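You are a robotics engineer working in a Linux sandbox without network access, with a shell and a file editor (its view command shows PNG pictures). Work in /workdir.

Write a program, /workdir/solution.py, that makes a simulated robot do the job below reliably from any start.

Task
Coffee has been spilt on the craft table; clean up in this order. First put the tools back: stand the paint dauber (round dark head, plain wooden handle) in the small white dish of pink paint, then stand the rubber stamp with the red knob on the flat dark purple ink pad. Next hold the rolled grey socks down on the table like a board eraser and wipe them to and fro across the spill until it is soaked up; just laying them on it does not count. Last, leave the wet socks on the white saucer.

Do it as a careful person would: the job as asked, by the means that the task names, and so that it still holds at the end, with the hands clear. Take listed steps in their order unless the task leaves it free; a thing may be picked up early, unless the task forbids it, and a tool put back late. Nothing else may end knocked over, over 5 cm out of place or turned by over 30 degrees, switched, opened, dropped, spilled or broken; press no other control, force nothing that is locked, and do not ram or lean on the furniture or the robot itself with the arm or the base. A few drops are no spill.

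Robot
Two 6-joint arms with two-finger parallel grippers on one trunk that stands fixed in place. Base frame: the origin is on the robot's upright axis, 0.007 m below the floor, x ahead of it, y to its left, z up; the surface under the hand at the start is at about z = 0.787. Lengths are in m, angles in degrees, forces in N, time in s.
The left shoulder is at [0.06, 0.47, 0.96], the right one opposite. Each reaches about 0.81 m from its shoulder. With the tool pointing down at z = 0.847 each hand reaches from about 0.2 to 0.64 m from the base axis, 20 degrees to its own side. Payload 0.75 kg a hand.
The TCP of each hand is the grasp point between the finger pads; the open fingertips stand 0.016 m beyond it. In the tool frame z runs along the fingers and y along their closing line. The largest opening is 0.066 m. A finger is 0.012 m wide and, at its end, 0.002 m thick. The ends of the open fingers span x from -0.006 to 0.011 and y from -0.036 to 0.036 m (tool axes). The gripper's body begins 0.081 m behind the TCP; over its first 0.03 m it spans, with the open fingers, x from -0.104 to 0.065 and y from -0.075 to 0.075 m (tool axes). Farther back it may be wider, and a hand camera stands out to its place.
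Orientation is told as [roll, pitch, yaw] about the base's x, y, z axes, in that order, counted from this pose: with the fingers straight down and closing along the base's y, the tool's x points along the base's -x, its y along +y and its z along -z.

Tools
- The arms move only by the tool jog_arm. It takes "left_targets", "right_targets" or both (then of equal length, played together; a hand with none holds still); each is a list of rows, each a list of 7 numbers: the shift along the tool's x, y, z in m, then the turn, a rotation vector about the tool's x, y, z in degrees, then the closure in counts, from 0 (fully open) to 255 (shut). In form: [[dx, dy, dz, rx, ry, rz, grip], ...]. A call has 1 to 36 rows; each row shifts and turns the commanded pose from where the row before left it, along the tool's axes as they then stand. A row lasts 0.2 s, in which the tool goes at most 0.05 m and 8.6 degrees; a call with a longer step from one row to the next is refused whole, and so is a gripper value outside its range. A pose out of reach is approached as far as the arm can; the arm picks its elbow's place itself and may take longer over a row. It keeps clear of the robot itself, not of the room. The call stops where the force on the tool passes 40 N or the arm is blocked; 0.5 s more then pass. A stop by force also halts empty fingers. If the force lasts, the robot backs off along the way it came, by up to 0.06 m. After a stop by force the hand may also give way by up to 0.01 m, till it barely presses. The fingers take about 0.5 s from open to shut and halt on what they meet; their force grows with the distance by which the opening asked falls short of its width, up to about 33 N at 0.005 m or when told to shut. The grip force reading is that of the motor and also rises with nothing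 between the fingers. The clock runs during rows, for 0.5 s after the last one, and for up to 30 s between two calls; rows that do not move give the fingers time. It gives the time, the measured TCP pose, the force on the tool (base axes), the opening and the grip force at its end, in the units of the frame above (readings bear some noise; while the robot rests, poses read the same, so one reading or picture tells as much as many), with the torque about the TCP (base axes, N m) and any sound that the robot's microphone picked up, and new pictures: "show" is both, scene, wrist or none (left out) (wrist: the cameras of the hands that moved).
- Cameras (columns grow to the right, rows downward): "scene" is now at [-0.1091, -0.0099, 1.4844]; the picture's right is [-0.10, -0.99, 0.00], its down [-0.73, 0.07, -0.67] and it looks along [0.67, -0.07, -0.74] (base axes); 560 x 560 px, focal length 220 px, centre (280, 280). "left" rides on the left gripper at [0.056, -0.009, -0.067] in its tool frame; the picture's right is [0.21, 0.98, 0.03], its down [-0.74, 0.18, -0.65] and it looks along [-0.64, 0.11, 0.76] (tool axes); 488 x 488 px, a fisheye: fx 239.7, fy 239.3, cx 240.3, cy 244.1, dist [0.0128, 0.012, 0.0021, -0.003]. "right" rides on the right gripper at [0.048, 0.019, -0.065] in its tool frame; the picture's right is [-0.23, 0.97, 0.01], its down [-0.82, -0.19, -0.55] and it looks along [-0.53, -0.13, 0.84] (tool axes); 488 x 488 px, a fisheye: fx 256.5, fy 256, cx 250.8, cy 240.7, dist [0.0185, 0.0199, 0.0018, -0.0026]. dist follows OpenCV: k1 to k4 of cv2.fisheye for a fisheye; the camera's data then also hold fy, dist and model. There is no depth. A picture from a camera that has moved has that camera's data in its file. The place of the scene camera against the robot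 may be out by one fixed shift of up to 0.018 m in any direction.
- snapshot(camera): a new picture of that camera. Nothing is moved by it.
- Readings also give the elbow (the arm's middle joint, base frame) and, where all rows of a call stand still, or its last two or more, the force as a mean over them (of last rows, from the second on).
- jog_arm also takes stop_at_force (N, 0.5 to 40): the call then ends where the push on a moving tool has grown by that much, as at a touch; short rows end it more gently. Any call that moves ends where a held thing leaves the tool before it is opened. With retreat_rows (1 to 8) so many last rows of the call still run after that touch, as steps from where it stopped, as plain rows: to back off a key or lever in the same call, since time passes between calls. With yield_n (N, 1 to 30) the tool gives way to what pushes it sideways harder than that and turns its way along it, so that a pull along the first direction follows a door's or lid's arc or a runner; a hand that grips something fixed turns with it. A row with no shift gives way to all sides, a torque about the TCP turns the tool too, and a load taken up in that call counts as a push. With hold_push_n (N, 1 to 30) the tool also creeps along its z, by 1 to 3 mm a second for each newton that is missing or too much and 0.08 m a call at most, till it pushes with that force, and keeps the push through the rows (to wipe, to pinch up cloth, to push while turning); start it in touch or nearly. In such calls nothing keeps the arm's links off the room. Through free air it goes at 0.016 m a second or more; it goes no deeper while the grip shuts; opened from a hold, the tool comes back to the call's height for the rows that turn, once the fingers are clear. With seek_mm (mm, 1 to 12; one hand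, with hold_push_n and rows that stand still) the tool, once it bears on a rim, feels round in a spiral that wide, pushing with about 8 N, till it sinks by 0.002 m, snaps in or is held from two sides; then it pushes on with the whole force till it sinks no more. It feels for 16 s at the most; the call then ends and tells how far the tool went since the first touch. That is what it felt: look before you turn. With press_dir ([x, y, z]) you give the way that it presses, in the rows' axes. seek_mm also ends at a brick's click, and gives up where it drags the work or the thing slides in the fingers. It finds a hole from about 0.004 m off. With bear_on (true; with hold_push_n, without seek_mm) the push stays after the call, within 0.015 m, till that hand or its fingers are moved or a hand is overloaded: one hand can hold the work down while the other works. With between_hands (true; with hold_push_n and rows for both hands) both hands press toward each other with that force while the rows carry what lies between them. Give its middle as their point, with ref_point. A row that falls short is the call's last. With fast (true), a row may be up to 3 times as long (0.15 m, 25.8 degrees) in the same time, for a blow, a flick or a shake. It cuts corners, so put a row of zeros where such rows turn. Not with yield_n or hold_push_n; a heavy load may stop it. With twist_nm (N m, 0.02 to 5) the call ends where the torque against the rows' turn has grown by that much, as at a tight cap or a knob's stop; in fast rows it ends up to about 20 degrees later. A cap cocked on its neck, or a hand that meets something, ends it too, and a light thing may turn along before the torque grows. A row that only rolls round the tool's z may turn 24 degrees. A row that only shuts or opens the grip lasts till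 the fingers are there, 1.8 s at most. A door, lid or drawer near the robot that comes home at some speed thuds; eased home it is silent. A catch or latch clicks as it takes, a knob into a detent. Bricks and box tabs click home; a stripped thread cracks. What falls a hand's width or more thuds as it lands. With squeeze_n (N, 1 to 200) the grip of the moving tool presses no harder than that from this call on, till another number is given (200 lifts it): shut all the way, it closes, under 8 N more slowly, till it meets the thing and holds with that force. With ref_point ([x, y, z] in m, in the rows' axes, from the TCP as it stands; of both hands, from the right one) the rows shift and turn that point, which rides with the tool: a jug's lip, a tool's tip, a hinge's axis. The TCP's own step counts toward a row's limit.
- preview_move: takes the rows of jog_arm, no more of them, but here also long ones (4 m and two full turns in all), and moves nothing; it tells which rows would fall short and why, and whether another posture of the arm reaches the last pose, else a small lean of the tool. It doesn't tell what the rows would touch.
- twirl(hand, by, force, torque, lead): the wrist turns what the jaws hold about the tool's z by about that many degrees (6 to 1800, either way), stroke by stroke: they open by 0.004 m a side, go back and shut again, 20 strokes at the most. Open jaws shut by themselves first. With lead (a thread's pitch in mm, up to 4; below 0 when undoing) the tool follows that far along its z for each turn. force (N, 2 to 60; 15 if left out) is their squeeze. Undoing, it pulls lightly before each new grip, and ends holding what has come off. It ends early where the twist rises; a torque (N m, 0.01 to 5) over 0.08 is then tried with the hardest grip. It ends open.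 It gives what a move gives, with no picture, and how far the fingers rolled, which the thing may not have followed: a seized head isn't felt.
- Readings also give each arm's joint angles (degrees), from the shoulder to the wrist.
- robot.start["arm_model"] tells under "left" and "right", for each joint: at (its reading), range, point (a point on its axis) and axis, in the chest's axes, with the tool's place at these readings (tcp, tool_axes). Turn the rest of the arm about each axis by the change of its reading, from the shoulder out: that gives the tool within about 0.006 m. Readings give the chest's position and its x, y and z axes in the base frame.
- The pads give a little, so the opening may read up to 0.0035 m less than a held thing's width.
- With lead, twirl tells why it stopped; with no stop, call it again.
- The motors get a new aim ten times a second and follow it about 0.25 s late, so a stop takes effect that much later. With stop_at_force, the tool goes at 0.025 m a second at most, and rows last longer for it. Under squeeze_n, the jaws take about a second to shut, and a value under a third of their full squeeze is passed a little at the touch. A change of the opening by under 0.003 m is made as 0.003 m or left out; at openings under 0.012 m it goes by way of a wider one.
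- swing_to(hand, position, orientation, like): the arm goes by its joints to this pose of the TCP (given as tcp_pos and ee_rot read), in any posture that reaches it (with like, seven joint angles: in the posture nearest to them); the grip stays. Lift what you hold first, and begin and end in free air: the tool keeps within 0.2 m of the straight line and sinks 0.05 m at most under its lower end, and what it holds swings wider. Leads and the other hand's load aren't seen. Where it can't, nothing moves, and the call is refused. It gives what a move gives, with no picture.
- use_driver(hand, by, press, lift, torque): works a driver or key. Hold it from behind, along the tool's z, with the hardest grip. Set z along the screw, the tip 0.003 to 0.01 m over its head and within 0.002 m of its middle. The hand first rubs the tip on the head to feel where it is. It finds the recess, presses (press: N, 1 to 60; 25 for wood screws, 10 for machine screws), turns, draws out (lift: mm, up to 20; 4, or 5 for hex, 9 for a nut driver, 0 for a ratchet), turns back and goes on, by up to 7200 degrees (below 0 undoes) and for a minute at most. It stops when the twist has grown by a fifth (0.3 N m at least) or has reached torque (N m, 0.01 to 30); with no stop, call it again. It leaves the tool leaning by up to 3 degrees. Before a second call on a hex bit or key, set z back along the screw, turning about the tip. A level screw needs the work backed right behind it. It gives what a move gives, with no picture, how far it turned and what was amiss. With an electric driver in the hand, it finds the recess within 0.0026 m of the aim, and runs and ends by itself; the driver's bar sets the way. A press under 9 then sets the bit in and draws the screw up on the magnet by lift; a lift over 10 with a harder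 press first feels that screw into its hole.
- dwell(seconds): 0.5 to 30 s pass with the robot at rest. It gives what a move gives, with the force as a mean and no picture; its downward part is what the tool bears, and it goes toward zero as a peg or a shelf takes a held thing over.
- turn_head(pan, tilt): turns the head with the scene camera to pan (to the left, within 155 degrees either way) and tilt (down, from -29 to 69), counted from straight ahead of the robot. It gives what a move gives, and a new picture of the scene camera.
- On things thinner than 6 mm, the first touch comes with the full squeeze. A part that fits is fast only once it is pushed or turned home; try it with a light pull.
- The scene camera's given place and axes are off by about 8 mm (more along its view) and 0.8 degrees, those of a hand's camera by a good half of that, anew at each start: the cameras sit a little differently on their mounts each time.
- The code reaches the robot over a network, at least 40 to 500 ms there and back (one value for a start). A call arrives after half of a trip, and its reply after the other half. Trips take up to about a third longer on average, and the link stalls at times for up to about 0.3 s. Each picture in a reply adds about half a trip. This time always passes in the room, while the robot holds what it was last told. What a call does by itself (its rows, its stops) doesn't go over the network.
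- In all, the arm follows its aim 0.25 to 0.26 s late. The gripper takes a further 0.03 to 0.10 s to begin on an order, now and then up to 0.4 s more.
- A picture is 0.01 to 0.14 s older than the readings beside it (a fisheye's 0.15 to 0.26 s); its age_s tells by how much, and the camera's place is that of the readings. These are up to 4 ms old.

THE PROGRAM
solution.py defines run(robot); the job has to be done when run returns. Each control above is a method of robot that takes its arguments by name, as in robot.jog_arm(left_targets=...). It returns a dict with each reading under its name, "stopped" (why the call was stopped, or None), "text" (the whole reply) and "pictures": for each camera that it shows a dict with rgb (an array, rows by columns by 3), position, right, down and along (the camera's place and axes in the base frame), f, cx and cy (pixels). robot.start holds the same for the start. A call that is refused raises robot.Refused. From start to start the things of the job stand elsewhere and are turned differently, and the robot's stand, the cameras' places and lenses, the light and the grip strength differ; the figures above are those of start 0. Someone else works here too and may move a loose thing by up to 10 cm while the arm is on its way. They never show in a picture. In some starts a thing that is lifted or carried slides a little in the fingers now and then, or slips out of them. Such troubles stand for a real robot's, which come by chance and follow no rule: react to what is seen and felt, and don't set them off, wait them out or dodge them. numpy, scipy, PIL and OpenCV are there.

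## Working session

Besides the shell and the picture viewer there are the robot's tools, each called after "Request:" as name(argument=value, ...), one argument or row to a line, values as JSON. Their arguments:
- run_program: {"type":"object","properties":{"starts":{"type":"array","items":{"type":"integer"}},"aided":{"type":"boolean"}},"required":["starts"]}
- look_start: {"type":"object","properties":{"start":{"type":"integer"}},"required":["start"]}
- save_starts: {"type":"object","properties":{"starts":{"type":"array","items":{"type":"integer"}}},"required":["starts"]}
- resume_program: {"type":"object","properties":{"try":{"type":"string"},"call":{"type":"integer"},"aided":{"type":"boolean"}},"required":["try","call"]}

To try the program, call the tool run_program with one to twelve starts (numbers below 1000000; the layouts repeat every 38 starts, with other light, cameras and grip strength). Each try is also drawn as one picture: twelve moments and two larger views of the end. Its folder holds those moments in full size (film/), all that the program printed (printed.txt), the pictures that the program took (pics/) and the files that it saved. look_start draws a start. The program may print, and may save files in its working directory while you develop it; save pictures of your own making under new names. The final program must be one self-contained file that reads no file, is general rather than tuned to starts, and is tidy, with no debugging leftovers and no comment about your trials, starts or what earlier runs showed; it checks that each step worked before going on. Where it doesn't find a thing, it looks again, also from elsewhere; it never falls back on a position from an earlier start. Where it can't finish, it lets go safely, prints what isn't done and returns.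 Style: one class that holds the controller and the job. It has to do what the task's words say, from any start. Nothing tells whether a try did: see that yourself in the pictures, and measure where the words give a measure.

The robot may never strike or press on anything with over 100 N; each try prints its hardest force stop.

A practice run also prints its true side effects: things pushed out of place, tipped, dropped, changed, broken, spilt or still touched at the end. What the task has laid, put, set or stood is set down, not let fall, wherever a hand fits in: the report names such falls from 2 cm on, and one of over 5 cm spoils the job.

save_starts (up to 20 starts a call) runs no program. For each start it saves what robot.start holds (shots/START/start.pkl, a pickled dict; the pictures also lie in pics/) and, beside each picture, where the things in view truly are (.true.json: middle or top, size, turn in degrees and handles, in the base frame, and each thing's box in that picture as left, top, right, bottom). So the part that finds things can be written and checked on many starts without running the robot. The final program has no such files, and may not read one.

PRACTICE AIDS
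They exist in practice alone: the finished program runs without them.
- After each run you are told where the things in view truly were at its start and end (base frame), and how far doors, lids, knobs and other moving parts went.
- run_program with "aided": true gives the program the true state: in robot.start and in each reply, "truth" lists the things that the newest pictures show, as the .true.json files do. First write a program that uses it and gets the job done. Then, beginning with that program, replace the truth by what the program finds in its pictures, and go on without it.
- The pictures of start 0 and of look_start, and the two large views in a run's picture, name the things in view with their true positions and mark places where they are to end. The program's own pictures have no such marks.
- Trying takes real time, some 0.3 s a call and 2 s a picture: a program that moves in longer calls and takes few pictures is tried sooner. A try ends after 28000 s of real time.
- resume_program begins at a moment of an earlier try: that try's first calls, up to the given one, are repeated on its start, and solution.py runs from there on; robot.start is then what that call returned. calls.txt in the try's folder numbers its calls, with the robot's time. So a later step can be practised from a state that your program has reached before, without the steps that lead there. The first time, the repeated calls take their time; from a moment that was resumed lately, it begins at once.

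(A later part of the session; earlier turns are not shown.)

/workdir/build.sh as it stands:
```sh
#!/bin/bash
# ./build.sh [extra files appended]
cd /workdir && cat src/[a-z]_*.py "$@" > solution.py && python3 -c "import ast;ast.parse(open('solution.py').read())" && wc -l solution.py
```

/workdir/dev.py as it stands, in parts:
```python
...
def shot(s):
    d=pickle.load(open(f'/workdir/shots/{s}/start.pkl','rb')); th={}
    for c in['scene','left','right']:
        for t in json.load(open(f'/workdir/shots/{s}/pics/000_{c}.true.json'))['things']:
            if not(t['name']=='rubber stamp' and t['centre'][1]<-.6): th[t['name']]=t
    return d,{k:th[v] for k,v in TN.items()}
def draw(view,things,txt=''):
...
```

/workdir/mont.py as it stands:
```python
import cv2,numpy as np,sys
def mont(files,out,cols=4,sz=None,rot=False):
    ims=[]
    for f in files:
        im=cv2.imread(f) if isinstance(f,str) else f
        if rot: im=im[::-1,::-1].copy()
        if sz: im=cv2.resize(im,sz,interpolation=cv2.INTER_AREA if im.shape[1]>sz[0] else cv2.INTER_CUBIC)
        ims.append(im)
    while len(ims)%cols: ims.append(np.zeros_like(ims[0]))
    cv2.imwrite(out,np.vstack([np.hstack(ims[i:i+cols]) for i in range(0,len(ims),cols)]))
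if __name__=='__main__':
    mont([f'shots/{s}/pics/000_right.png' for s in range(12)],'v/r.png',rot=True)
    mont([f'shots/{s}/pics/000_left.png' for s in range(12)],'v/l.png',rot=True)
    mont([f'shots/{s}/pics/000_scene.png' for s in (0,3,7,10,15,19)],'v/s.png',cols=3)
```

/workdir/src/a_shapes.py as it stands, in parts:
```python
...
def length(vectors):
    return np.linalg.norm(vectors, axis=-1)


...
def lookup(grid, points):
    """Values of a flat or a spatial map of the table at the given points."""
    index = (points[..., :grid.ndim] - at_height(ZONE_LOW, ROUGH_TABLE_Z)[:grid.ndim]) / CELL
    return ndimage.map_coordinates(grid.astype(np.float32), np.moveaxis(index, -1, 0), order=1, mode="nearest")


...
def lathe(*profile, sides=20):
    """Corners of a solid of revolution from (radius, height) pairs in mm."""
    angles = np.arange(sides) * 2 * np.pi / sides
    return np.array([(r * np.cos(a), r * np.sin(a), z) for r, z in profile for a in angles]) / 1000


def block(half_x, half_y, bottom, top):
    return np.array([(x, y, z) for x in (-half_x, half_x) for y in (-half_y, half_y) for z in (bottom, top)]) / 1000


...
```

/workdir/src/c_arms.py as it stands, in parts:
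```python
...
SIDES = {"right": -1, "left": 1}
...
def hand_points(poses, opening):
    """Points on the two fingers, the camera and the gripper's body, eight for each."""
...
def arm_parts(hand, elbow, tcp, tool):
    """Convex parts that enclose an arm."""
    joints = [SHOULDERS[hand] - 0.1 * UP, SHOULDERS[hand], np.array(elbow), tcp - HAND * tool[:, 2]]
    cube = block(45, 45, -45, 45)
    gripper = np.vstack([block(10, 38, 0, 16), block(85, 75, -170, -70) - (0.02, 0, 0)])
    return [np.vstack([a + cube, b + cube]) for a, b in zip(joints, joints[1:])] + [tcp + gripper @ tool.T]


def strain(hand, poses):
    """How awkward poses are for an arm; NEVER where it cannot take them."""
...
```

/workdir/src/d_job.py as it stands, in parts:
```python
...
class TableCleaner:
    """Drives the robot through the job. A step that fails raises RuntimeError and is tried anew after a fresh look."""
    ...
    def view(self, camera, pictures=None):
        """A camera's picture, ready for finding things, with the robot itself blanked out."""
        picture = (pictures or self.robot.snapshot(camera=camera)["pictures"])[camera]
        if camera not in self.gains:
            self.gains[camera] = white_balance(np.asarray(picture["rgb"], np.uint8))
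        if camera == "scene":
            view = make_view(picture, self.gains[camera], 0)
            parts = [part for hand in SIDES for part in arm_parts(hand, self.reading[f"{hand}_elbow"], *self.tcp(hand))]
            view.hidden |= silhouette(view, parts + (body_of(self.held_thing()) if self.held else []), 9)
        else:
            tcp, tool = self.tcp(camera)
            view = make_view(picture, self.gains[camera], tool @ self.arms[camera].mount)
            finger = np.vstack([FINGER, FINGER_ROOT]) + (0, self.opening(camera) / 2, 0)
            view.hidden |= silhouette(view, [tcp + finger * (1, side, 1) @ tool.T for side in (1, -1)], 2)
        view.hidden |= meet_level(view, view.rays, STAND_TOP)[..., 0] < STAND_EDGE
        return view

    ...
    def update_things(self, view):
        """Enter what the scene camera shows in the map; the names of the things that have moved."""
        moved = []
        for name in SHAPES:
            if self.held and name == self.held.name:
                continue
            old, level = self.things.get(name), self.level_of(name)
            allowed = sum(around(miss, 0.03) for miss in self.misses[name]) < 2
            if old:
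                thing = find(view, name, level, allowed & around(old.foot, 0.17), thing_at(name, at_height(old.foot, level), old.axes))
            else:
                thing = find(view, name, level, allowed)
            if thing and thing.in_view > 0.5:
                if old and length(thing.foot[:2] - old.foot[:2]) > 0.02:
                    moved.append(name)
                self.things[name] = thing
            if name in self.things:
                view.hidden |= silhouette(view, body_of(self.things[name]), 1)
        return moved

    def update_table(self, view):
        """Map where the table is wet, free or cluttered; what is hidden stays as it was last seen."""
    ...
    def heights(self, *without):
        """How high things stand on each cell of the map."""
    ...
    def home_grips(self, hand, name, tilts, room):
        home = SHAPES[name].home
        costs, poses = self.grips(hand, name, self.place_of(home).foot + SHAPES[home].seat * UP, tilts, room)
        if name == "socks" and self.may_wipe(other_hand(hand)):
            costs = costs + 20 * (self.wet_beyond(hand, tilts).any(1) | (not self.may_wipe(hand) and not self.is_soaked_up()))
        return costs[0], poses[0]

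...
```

```bash
cd /workdir && cat > t8.py <<'EOF'
from dev import *
class R: Refused=KeyError
ims=[]
for s in (12,3,8,19):
    d,th=shot(s); r=R(); r.start=d
    j=TableCleaner(r)
    v=j.view('scene',d['pictures']); j.update_things(v); j.update_table(v)
    if s==12:
        room=j.room('socks','saucer')
        for h in SIDES:
            c,p=j.home_grips(h,'socks',[15,35],room); print(c,p,strain(h,p),lookup(room,hand_points(p,.066)).min(-1))
    m=np.dstack([j.heights()*2800,j.free*120,j.wet*255]).clip(0,255).astype(np.uint8)[::-1,::-1]
    ims+=[cv2.resize(draw(v,j.things.values())[160:384],(870,348)),cv2.resize(m,(870,348),interpolation=0)]
mont(ims,'v/a.png',cols=2)
EOF
python3 t8.py; grep -n "def home_grips" -A8 src/d_job.py
```

```text
[1001.       1.065] [[ 0.334  0.165  0.819 66.673 15.   ]
 [ 0.334  0.166  0.82  66.673 35.   ]] [1001.       0.745] [[0.089 0.061 0.094 0.084]
 [0.079 0.06  0.084 0.064]]
[20.   20.57] [[   0.335    0.16     0.819  -48.502   15.   ]
 [   0.331    0.158    0.82  -108.502   35.   ]] [0.   0.25] [[0.072 0.091 0.078 0.082]
 [0.05  0.107 0.079 0.069]]
340:    def home_grips(self, hand, name, tilts, room):
341-        home = SHAPES[name].home
342-        costs, poses = self.grips(hand, name, self.place_of(home).foot + SHAPES[home].seat * UP, tilts, room)
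343-        if name == "socks" and self.may_wipe(other_hand(hand)):
344-            costs = costs + 20 * (self.wet_beyond(hand, tilts).any(1) | (not self.may_wipe(hand) and not self.is_soaked_up()))
345-        return costs[0], poses[0]
346-
347-    def relay_grips(self, hand, name, tilts, room):
348-        """For each tilt, the best free spot at which the other hand can take the thing over: cost and pose."""
```

View /workdir/v/a.png

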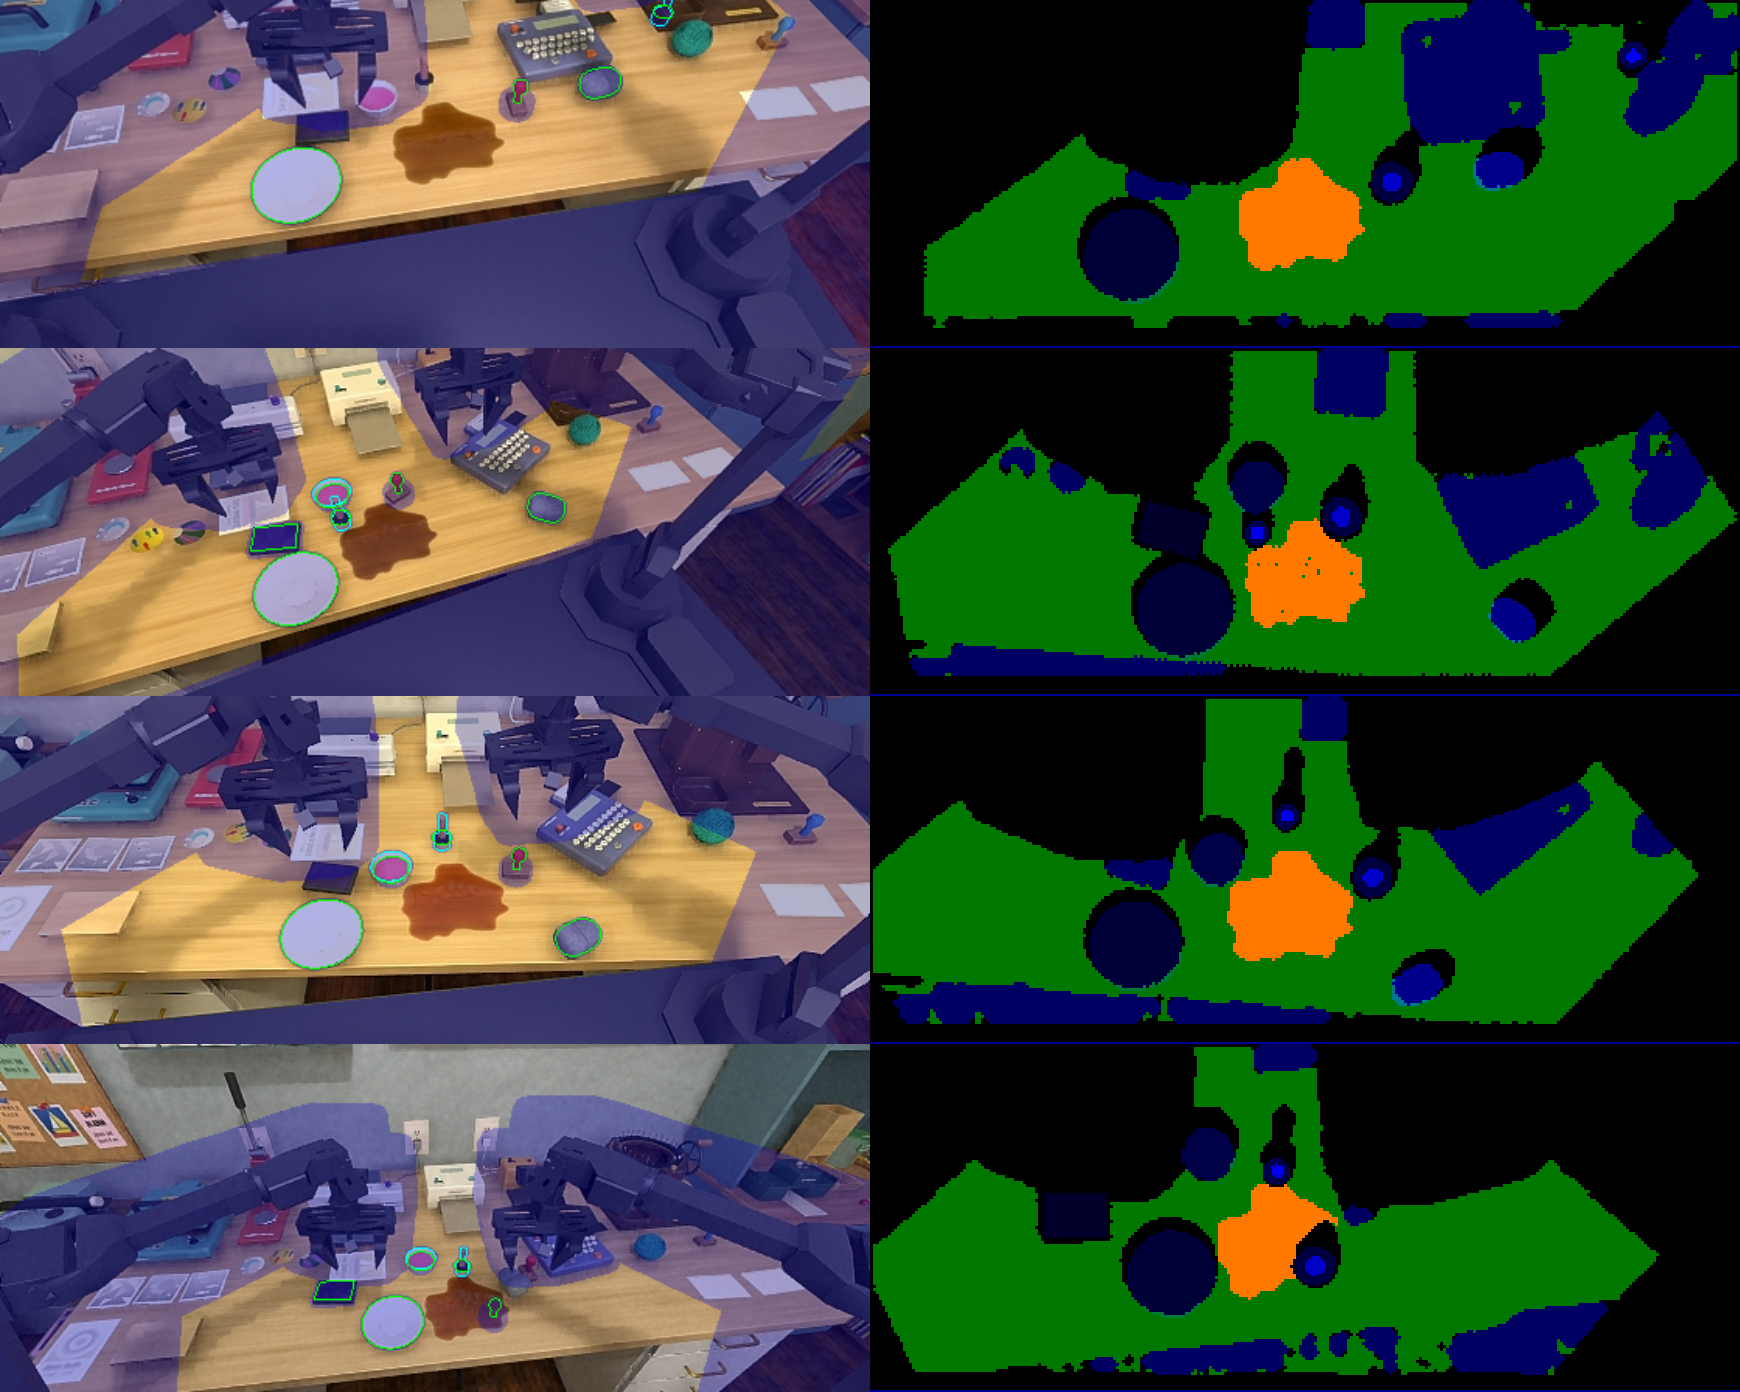

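```bash
cd /workdir && python3 - <<'EOF'
c=open('src/c_arms.py').read()
c=c.replace('''    cube = block(45, 45, -45, 45)
    gripper = np.vstack([block(10, 38, 0, 16), block(85, 75, -170, -70) - (0.02, 0, 0)])
    return [np.vstack([a + cube, b + cube]) for a, b in zip(joints, joints[1:])] + [tcp + gripper @ tool.T]''',
'''    ball = lathe((15, -32), (35, 0), (15, 32), sides=10)
    gripper = [np.vstack([block(10, 38, 0, 16), block(32, 75, -140, -60)]), block(88, 28, -150, -65) - (0.016, 0, 0)]
    return [np.vstack([a + ball, b + ball]) for a, b in zip(joints, joints[1:])] + [tcp + part @ tool.T for part in gripper]''')
open('src/c_arms.py','w').write(c)
d=open('src/d_job.py').read()
d=d.replace('if self.held else []), 9)','if self.held else []), 7)')
d=d.replace('if thing and thing.in_view > 0.5:','if thing and thing.in_view > 0.5 and thing.match > (0.6 if old and length(thing.foot - old.foot) < 0.02 else 0.7):')
open('src/d_job.py','w').write(d)
EOF
./build.sh debug_tail.py
```

```text
1156 solution.py
```

Request:
run_program(
  starts=[2,6,10],
  aided=true,
)

```text
start 2: the program ran to its end; ended at 238 s after 96 calls; force stops 0; side effects: none; picture: runs/004_start2/film.png
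truly, at the start (base frame, m): paint dauber middle [0.464, -0.143, 0.819], turned 46.0 degrees; dish of pink paint middle [0.51, -0.054, 0.789], turned -39.0 degrees; rubber stamp middle [0.559, -0.197, 0.813], turned 89.0 degrees; ink pad middle [0.44, 0.132, 0.785], turned 75.0 degrees; rolled socks middle [0.305, -0.254, 0.802], turned -2.0 degrees; saucer middle [0.301, 0.13, 0.787], turned 170.0 degrees; label maker clear button middle [0.513, -0.32, 0.816], slid to -0.0 (shut 0.0, open 0.003); label maker print button middle [0.484, -0.394, 0.816], slid to -0.0 (shut 0.0, open 0.003); label maker c key middle [0.534, -0.332, 0.816], slid to -0.0 (shut 0.0, open 0.003); label maker v key middle [0.528, -0.348, 0.816], slid to -0.0 (shut 0.0, open 0.003); label maker x key middle [0.541, -0.315, 0.816], slid to -0.0 (shut 0.0, open 0.003); label maker b key middle [0.521, -0.365, 0.816], slid to -0.0 (shut 0.0, open 0.003); ticket in a laminating pouch middle [0.537, 0.16, 0.777], turned 180.0 degrees; label maker z key middle [0.548, -0.298, 0.816], slid to -0.0 (shut 0.0, open 0.003); label maker n key middle [0.514, -0.382, 0.816], slid to -0.0 (shut 0.0, open 0.003); label maker m key middle [0.508, -0.399, 0.816], slid to -0.0 (shut 0.0, open 0.003)
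truly, at the end (base frame, m): paint dauber middle [0.518, -0.043, 0.825], turned 57.0 degrees; dish of pink paint middle [0.52, -0.049, 0.789], turned -33.0 degrees; rubber stamp middle [0.444, 0.13, 0.829], turned 120.0 degrees; ink pad middle [0.44, 0.131, 0.785], turned 75.0 degrees; rolled socks middle [0.304, 0.137, 0.812], turned -21.0 degrees; saucer middle [0.301, 0.13, 0.787], turned 170.0 degrees; plywood door sign middle [0.353, 0.59, 0.783], turned -90.0 degrees; label maker print button middle [0.484, -0.394, 0.816], slid to -0.0 (shut 0.0, open 0.003); label maker l key middle [0.517, -0.431, 0.816], slid to -0.0 (shut 0.0, open 0.003); label maker m key middle [0.508, -0.399, 0.816], slid to -0.0 (shut 0.0, open 0.003); label maker k key middle [0.524, -0.415, 0.816], slid to -0.0 (shut 0.0, open 0.003); label maker p key middle [0.534, -0.448, 0.816], slid to -0.0 (shut 0.0, open 0.003); label maker n key middle [0.514, -0.382, 0.816], slid to -0.0 (shut 0.0, open 0.003); label maker j key middle [0.531, -0.398, 0.816], slid to -0.0 (shut 0.0, open 0.003); label maker o key middle [0.54, -0.431, 0.816], slid to -0.0 (shut 0.0, open 0.003); label maker i key middle [0.547, -0.414, 0.816], slid to -0.0 (shut 0.0, open 0.003)
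truly, parts that move: label maker clear button slides from 0 (shut) to 3 (open) mm: -0 at the start, -0 to -0 on the way, -0 at the end; label maker print button slides from 0 (shut) to 3 (open) mm: -0 at the start, -0 to -0 on the way, -0 at the end; label maker c key slides from 0 (shut) to 3 (open) mm: -0 at the start, -0 to -0 on the way, -0 at the end; label maker v key slides from 0 (shut) to 3 (open) mm: -0 at the start, -0 to -0 on the way, -0 at the end; label maker x key slides from 0 (shut) to 3 (open) mm: -0 at the start, -0 to -0 on the way, -0 at the end; label maker b key slides from 0 (shut) to 3 (open) mm: -0 at the start, -0 to -0 on the way, -0 at the end; label maker z key slides from 0 (shut) to 3 (open) mm: -0 at the start, -0 to -0 on the way, -0 at the end; label maker n key slides from 0 (shut) to 3 (open) mm: -0 at the start, -0 to -0 on the way, -0 at the end
Done.

start 6: the program ran to its end; ended at 269 s after 119 calls; force stops 0; side effects: none; picture: runs/004_start6/film.png
truly, at the start (base frame, m): paint dauber middle [0.579, -0.082, 0.817], turned -169.0 degrees; dish of pink paint middle [0.549, 0.011, 0.787], turned -99.0 degrees; rubber stamp middle [0.508, -0.185, 0.811], turned 55.0 degrees; ink pad middle [0.462, 0.143, 0.782], turned 96.0 degrees; rolled socks middle [0.398, -0.336, 0.8], turned 126.0 degrees; saucer middle [0.332, 0.226, 0.785], turned -78.0 degrees; ticket in a laminating pouch middle [0.557, 0.199, 0.775], turned -178.0 degrees; label maker q key middle [0.556, -0.346, 0.814], slid to -0.0 (shut 0.0, open 0.003); label maker w key middle [0.566, -0.361, 0.814], slid to -0.0 (shut 0.0, open 0.003); label maker power switch middle [0.599, -0.326, 0.817], slid to 0.0 (shut 0.0,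 open 0.014); label maker middle [0.643, -0.431, 0.792], turned -57.0 degrees; badge blank with its print middle [0.503, 0.446, 0.777], turned 91.0 degrees; badge blank with its print middle [0.627, 0.362, 0.777], turned 155.0 degrees
truly, at the end (base frame, m): paint dauber middle [0.542, 0.007, 0.823], turned -145.0 degrees; dish of pink paint middle [0.549, 0.011, 0.787], turned -99.0 degrees; rubber stamp middle [0.468, 0.143, 0.826], turned 106.0 degrees; ink pad middle [0.462, 0.143, 0.782], turned 96.0 degrees; rolled socks middle [0.337, 0.235, 0.81], turned -125.0 degrees; saucer middle [0.334, 0.227, 0.785], turned -81.0 degrees; plywood door sign middle [0.356, 0.622, 0.781], turned -88.0 degrees; label maker clear button middle [0.529, -0.425, 0.814], slid to -0.0 (shut 0.0, open 0.003); badge blank with its print middle [0.503, 0.446, 0.777], turned 91.0 degrees; label maker z key middle [0.531, -0.385, 0.814], slid to -0.0 (shut 0.0, open 0.003); label maker x key middle [0.541, -0.4, 0.814], slid to -0.0 (shut 0.0, open 0.003); label maker c key middle [0.551, -0.415, 0.814], slid to -0.0 (shut 0.0, open 0.003); label maker v key middle [0.561, -0.43, 0.814], slid to -0.0 (shut 0.0, open 0.003); yarn ball middle [0.51, -0.613, 0.81], turned -25.0 degrees; label maker a key middle [0.544, -0.366, 0.814], slid to -0.0 (shut 0.0, open 0.003); label maker s key middle [0.554, -0.381, 0.814], slid to -0.0 (shut 0.0, open 0.003)
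truly, parts that move: label maker q key slides from 0 (shut) to 3 (open) mm: -0 at the start, -0 to -0 on the way, -0 at the end; label maker w key slides from 0 (shut) to 3 (open) mm: -0 at the start, -0 to -0 on the way, -0 at the end; label maker power switch slides from 0 (shut) to 14 (open) mm: 0 at the start, 0 to 0 on the way, 0 at the end; photo printer power switch slides from 0 (shut) to 14 (open) mm: 0 at the start, 0 to 0 on the way, 0 at the end; photo printer paper cassette slides from 0 (shut) to 100 (open) mm: 0 at the start, 0 to 0 on the way, 0 at the end; laminator mode dial turns from 0 (shut) to 120 (open) degrees: 0 at the start, 0 to 0 on the way, 0 at the end; photo printer print button slides from 0 (shut) to 3 (open) mm: -0 at the start, -0 to -0 on the way, -0 at the end; laminator inlet roller slides from 0 (shut) to 3 (open) mm: -0 at the start, -0 to -0 on the way, -0 at the end
stamp: the dauber has moved
stamp: the dauber has moved
Done.

start 10: the program ran to its end; ended at 293 s after 112 calls; force stops 0; side effects: none; picture: runs/004_start10/film.png
truly, at the start (base frame, m): paint dauber middle [0.469, -0.332, 0.831], turned 105.0 degrees; dish of pink paint middle [0.498, -0.223, 0.801], turned -112.0 degrees; rubber stamp middle [0.408, -0.407, 0.825], turned 63.0 degrees; ink pad middle [0.48, -0.076, 0.797], turned 79.0 degrees; rolled socks middle [0.272, -0.655, 0.814], turned -114.0 degrees; saucer middle [0.348, 0.011, 0.799], turned -84.0 degrees; plywood door sign middle [0.431, 0.398, 0.795], turned -96.0 degrees; ticket in a laminating pouch middle [0.45, 0.572, 0.789], turned -96.0 degrees; coaster with a transfer middle [0.597, 0.445, 0.791], turned -100.0 degrees; coaster with a transfer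 middle [0.609, 0.55, 0.791], turned -96.0 degrees; coaster with a transfer middle [0.586, 0.341, 0.791], turned -93.0 degrees; label maker a key middle [0.46, -0.526, 0.828], slid to -0.0 (shut 0.0, open 0.003); label maker q key middle [0.479, -0.513, 0.828], slid to -0.0 (shut 0.0, open 0.003); label maker w key middle [0.482, -0.531, 0.828], slid to -0.0 (shut 0.0, open 0.003); label maker power switch middle [0.526, -0.511, 0.831], slid to 0.0 (shut 0.0, open 0.014); heat press heat dial middle [0.713, 0.382, 0.843], turned to 0.0 degrees (shut 0.0, open 120.0)
truly, at the end (base frame, m): paint dauber middle [0.503, -0.223, 0.837], turned 133.0 degrees; dish of pink paint middle [0.499, -0.223, 0.801], turned -112.0 degrees; rubber stamp middle [0.487, -0.073, 0.841], turned 110.0 degrees; ink pad middle [0.48, -0.076, 0.797], turned 79.0 degrees; rolled socks middle [0.352, 0.016, 0.824], turned -34.0 degrees; saucer middle [0.349, 0.012, 0.799], turned -83.0 degrees; label maker z key middle [0.44, -0.538, 0.828], slid to -0.0 (shut 0.0, open 0.003); label maker a key middle [0.46, -0.526, 0.828], slid to -0.0 (shut 0.0, open 0.003); label maker clear button middle [0.422, -0.575, 0.828], slid to -0.0 (shut 0.0, open 0.003); label maker x key middle [0.444, -0.556, 0.828], slid to -0.0 (shut 0.0, open 0.003); label maker s key middle [0.463, -0.544, 0.828], slid to -0.0 (shut 0.0, open 0.003); label maker q key middle [0.479, -0.513, 0.828], slid to -0.0 (shut 0.0, open 0.003); label maker c key middle [0.447, -0.574, 0.828], slid to -0.0 (shut 0.0, open 0.003); label maker w key middle [0.482, -0.531, 0.828], slid to -0.0 (shut 0.0, open 0.003); label maker d key middle [0.466, -0.561, 0.828], slid to -0.0 (shut 0.0, open 0.003); plywood door sign middle [0.431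, 0.398, 0.795], turned -96.0 degrees
truly, parts that move: label maker a key slides from 0 (shut) to 3 (open) mm: -0 at the start, -0 to -0 on the way, -0 at the end; label maker q key slides from 0 (shut) to 3 (open) mm: -0 at the start, -0 to -0 on the way, -0 at the end; label maker w key slides from 0 (shut) to 3 (open) mm: -0 at the start, -0 to -0 on the way, -0 at the end; label maker power switch slides from 0 (shut) to 14 (open) mm: 0 at the start, 0 to 0 on the way, 0 at the end; heat press heat dial turns from 0 (shut) to 120 (open) degrees: 0 at the start, 0 to 0 on the way, 0 at the end; label maker print button slides from 0 (shut) to 3 (open) mm: -0 at the start, -0 to -0 on the way, -0 at the end; label maker z key slides from 0 (shut) to 3 (open) mm: -0 at the start, -0 to -0 on the way, -0 at the end; label maker s key slides from 0 (shut) to 3 (open) mm: -0 at the start, -0 to -0 on the way, -0 at the end
stamp: the dauber has moved
stamp: the dauber has moved
stamp: it does not stand well on the pad
Done.
```

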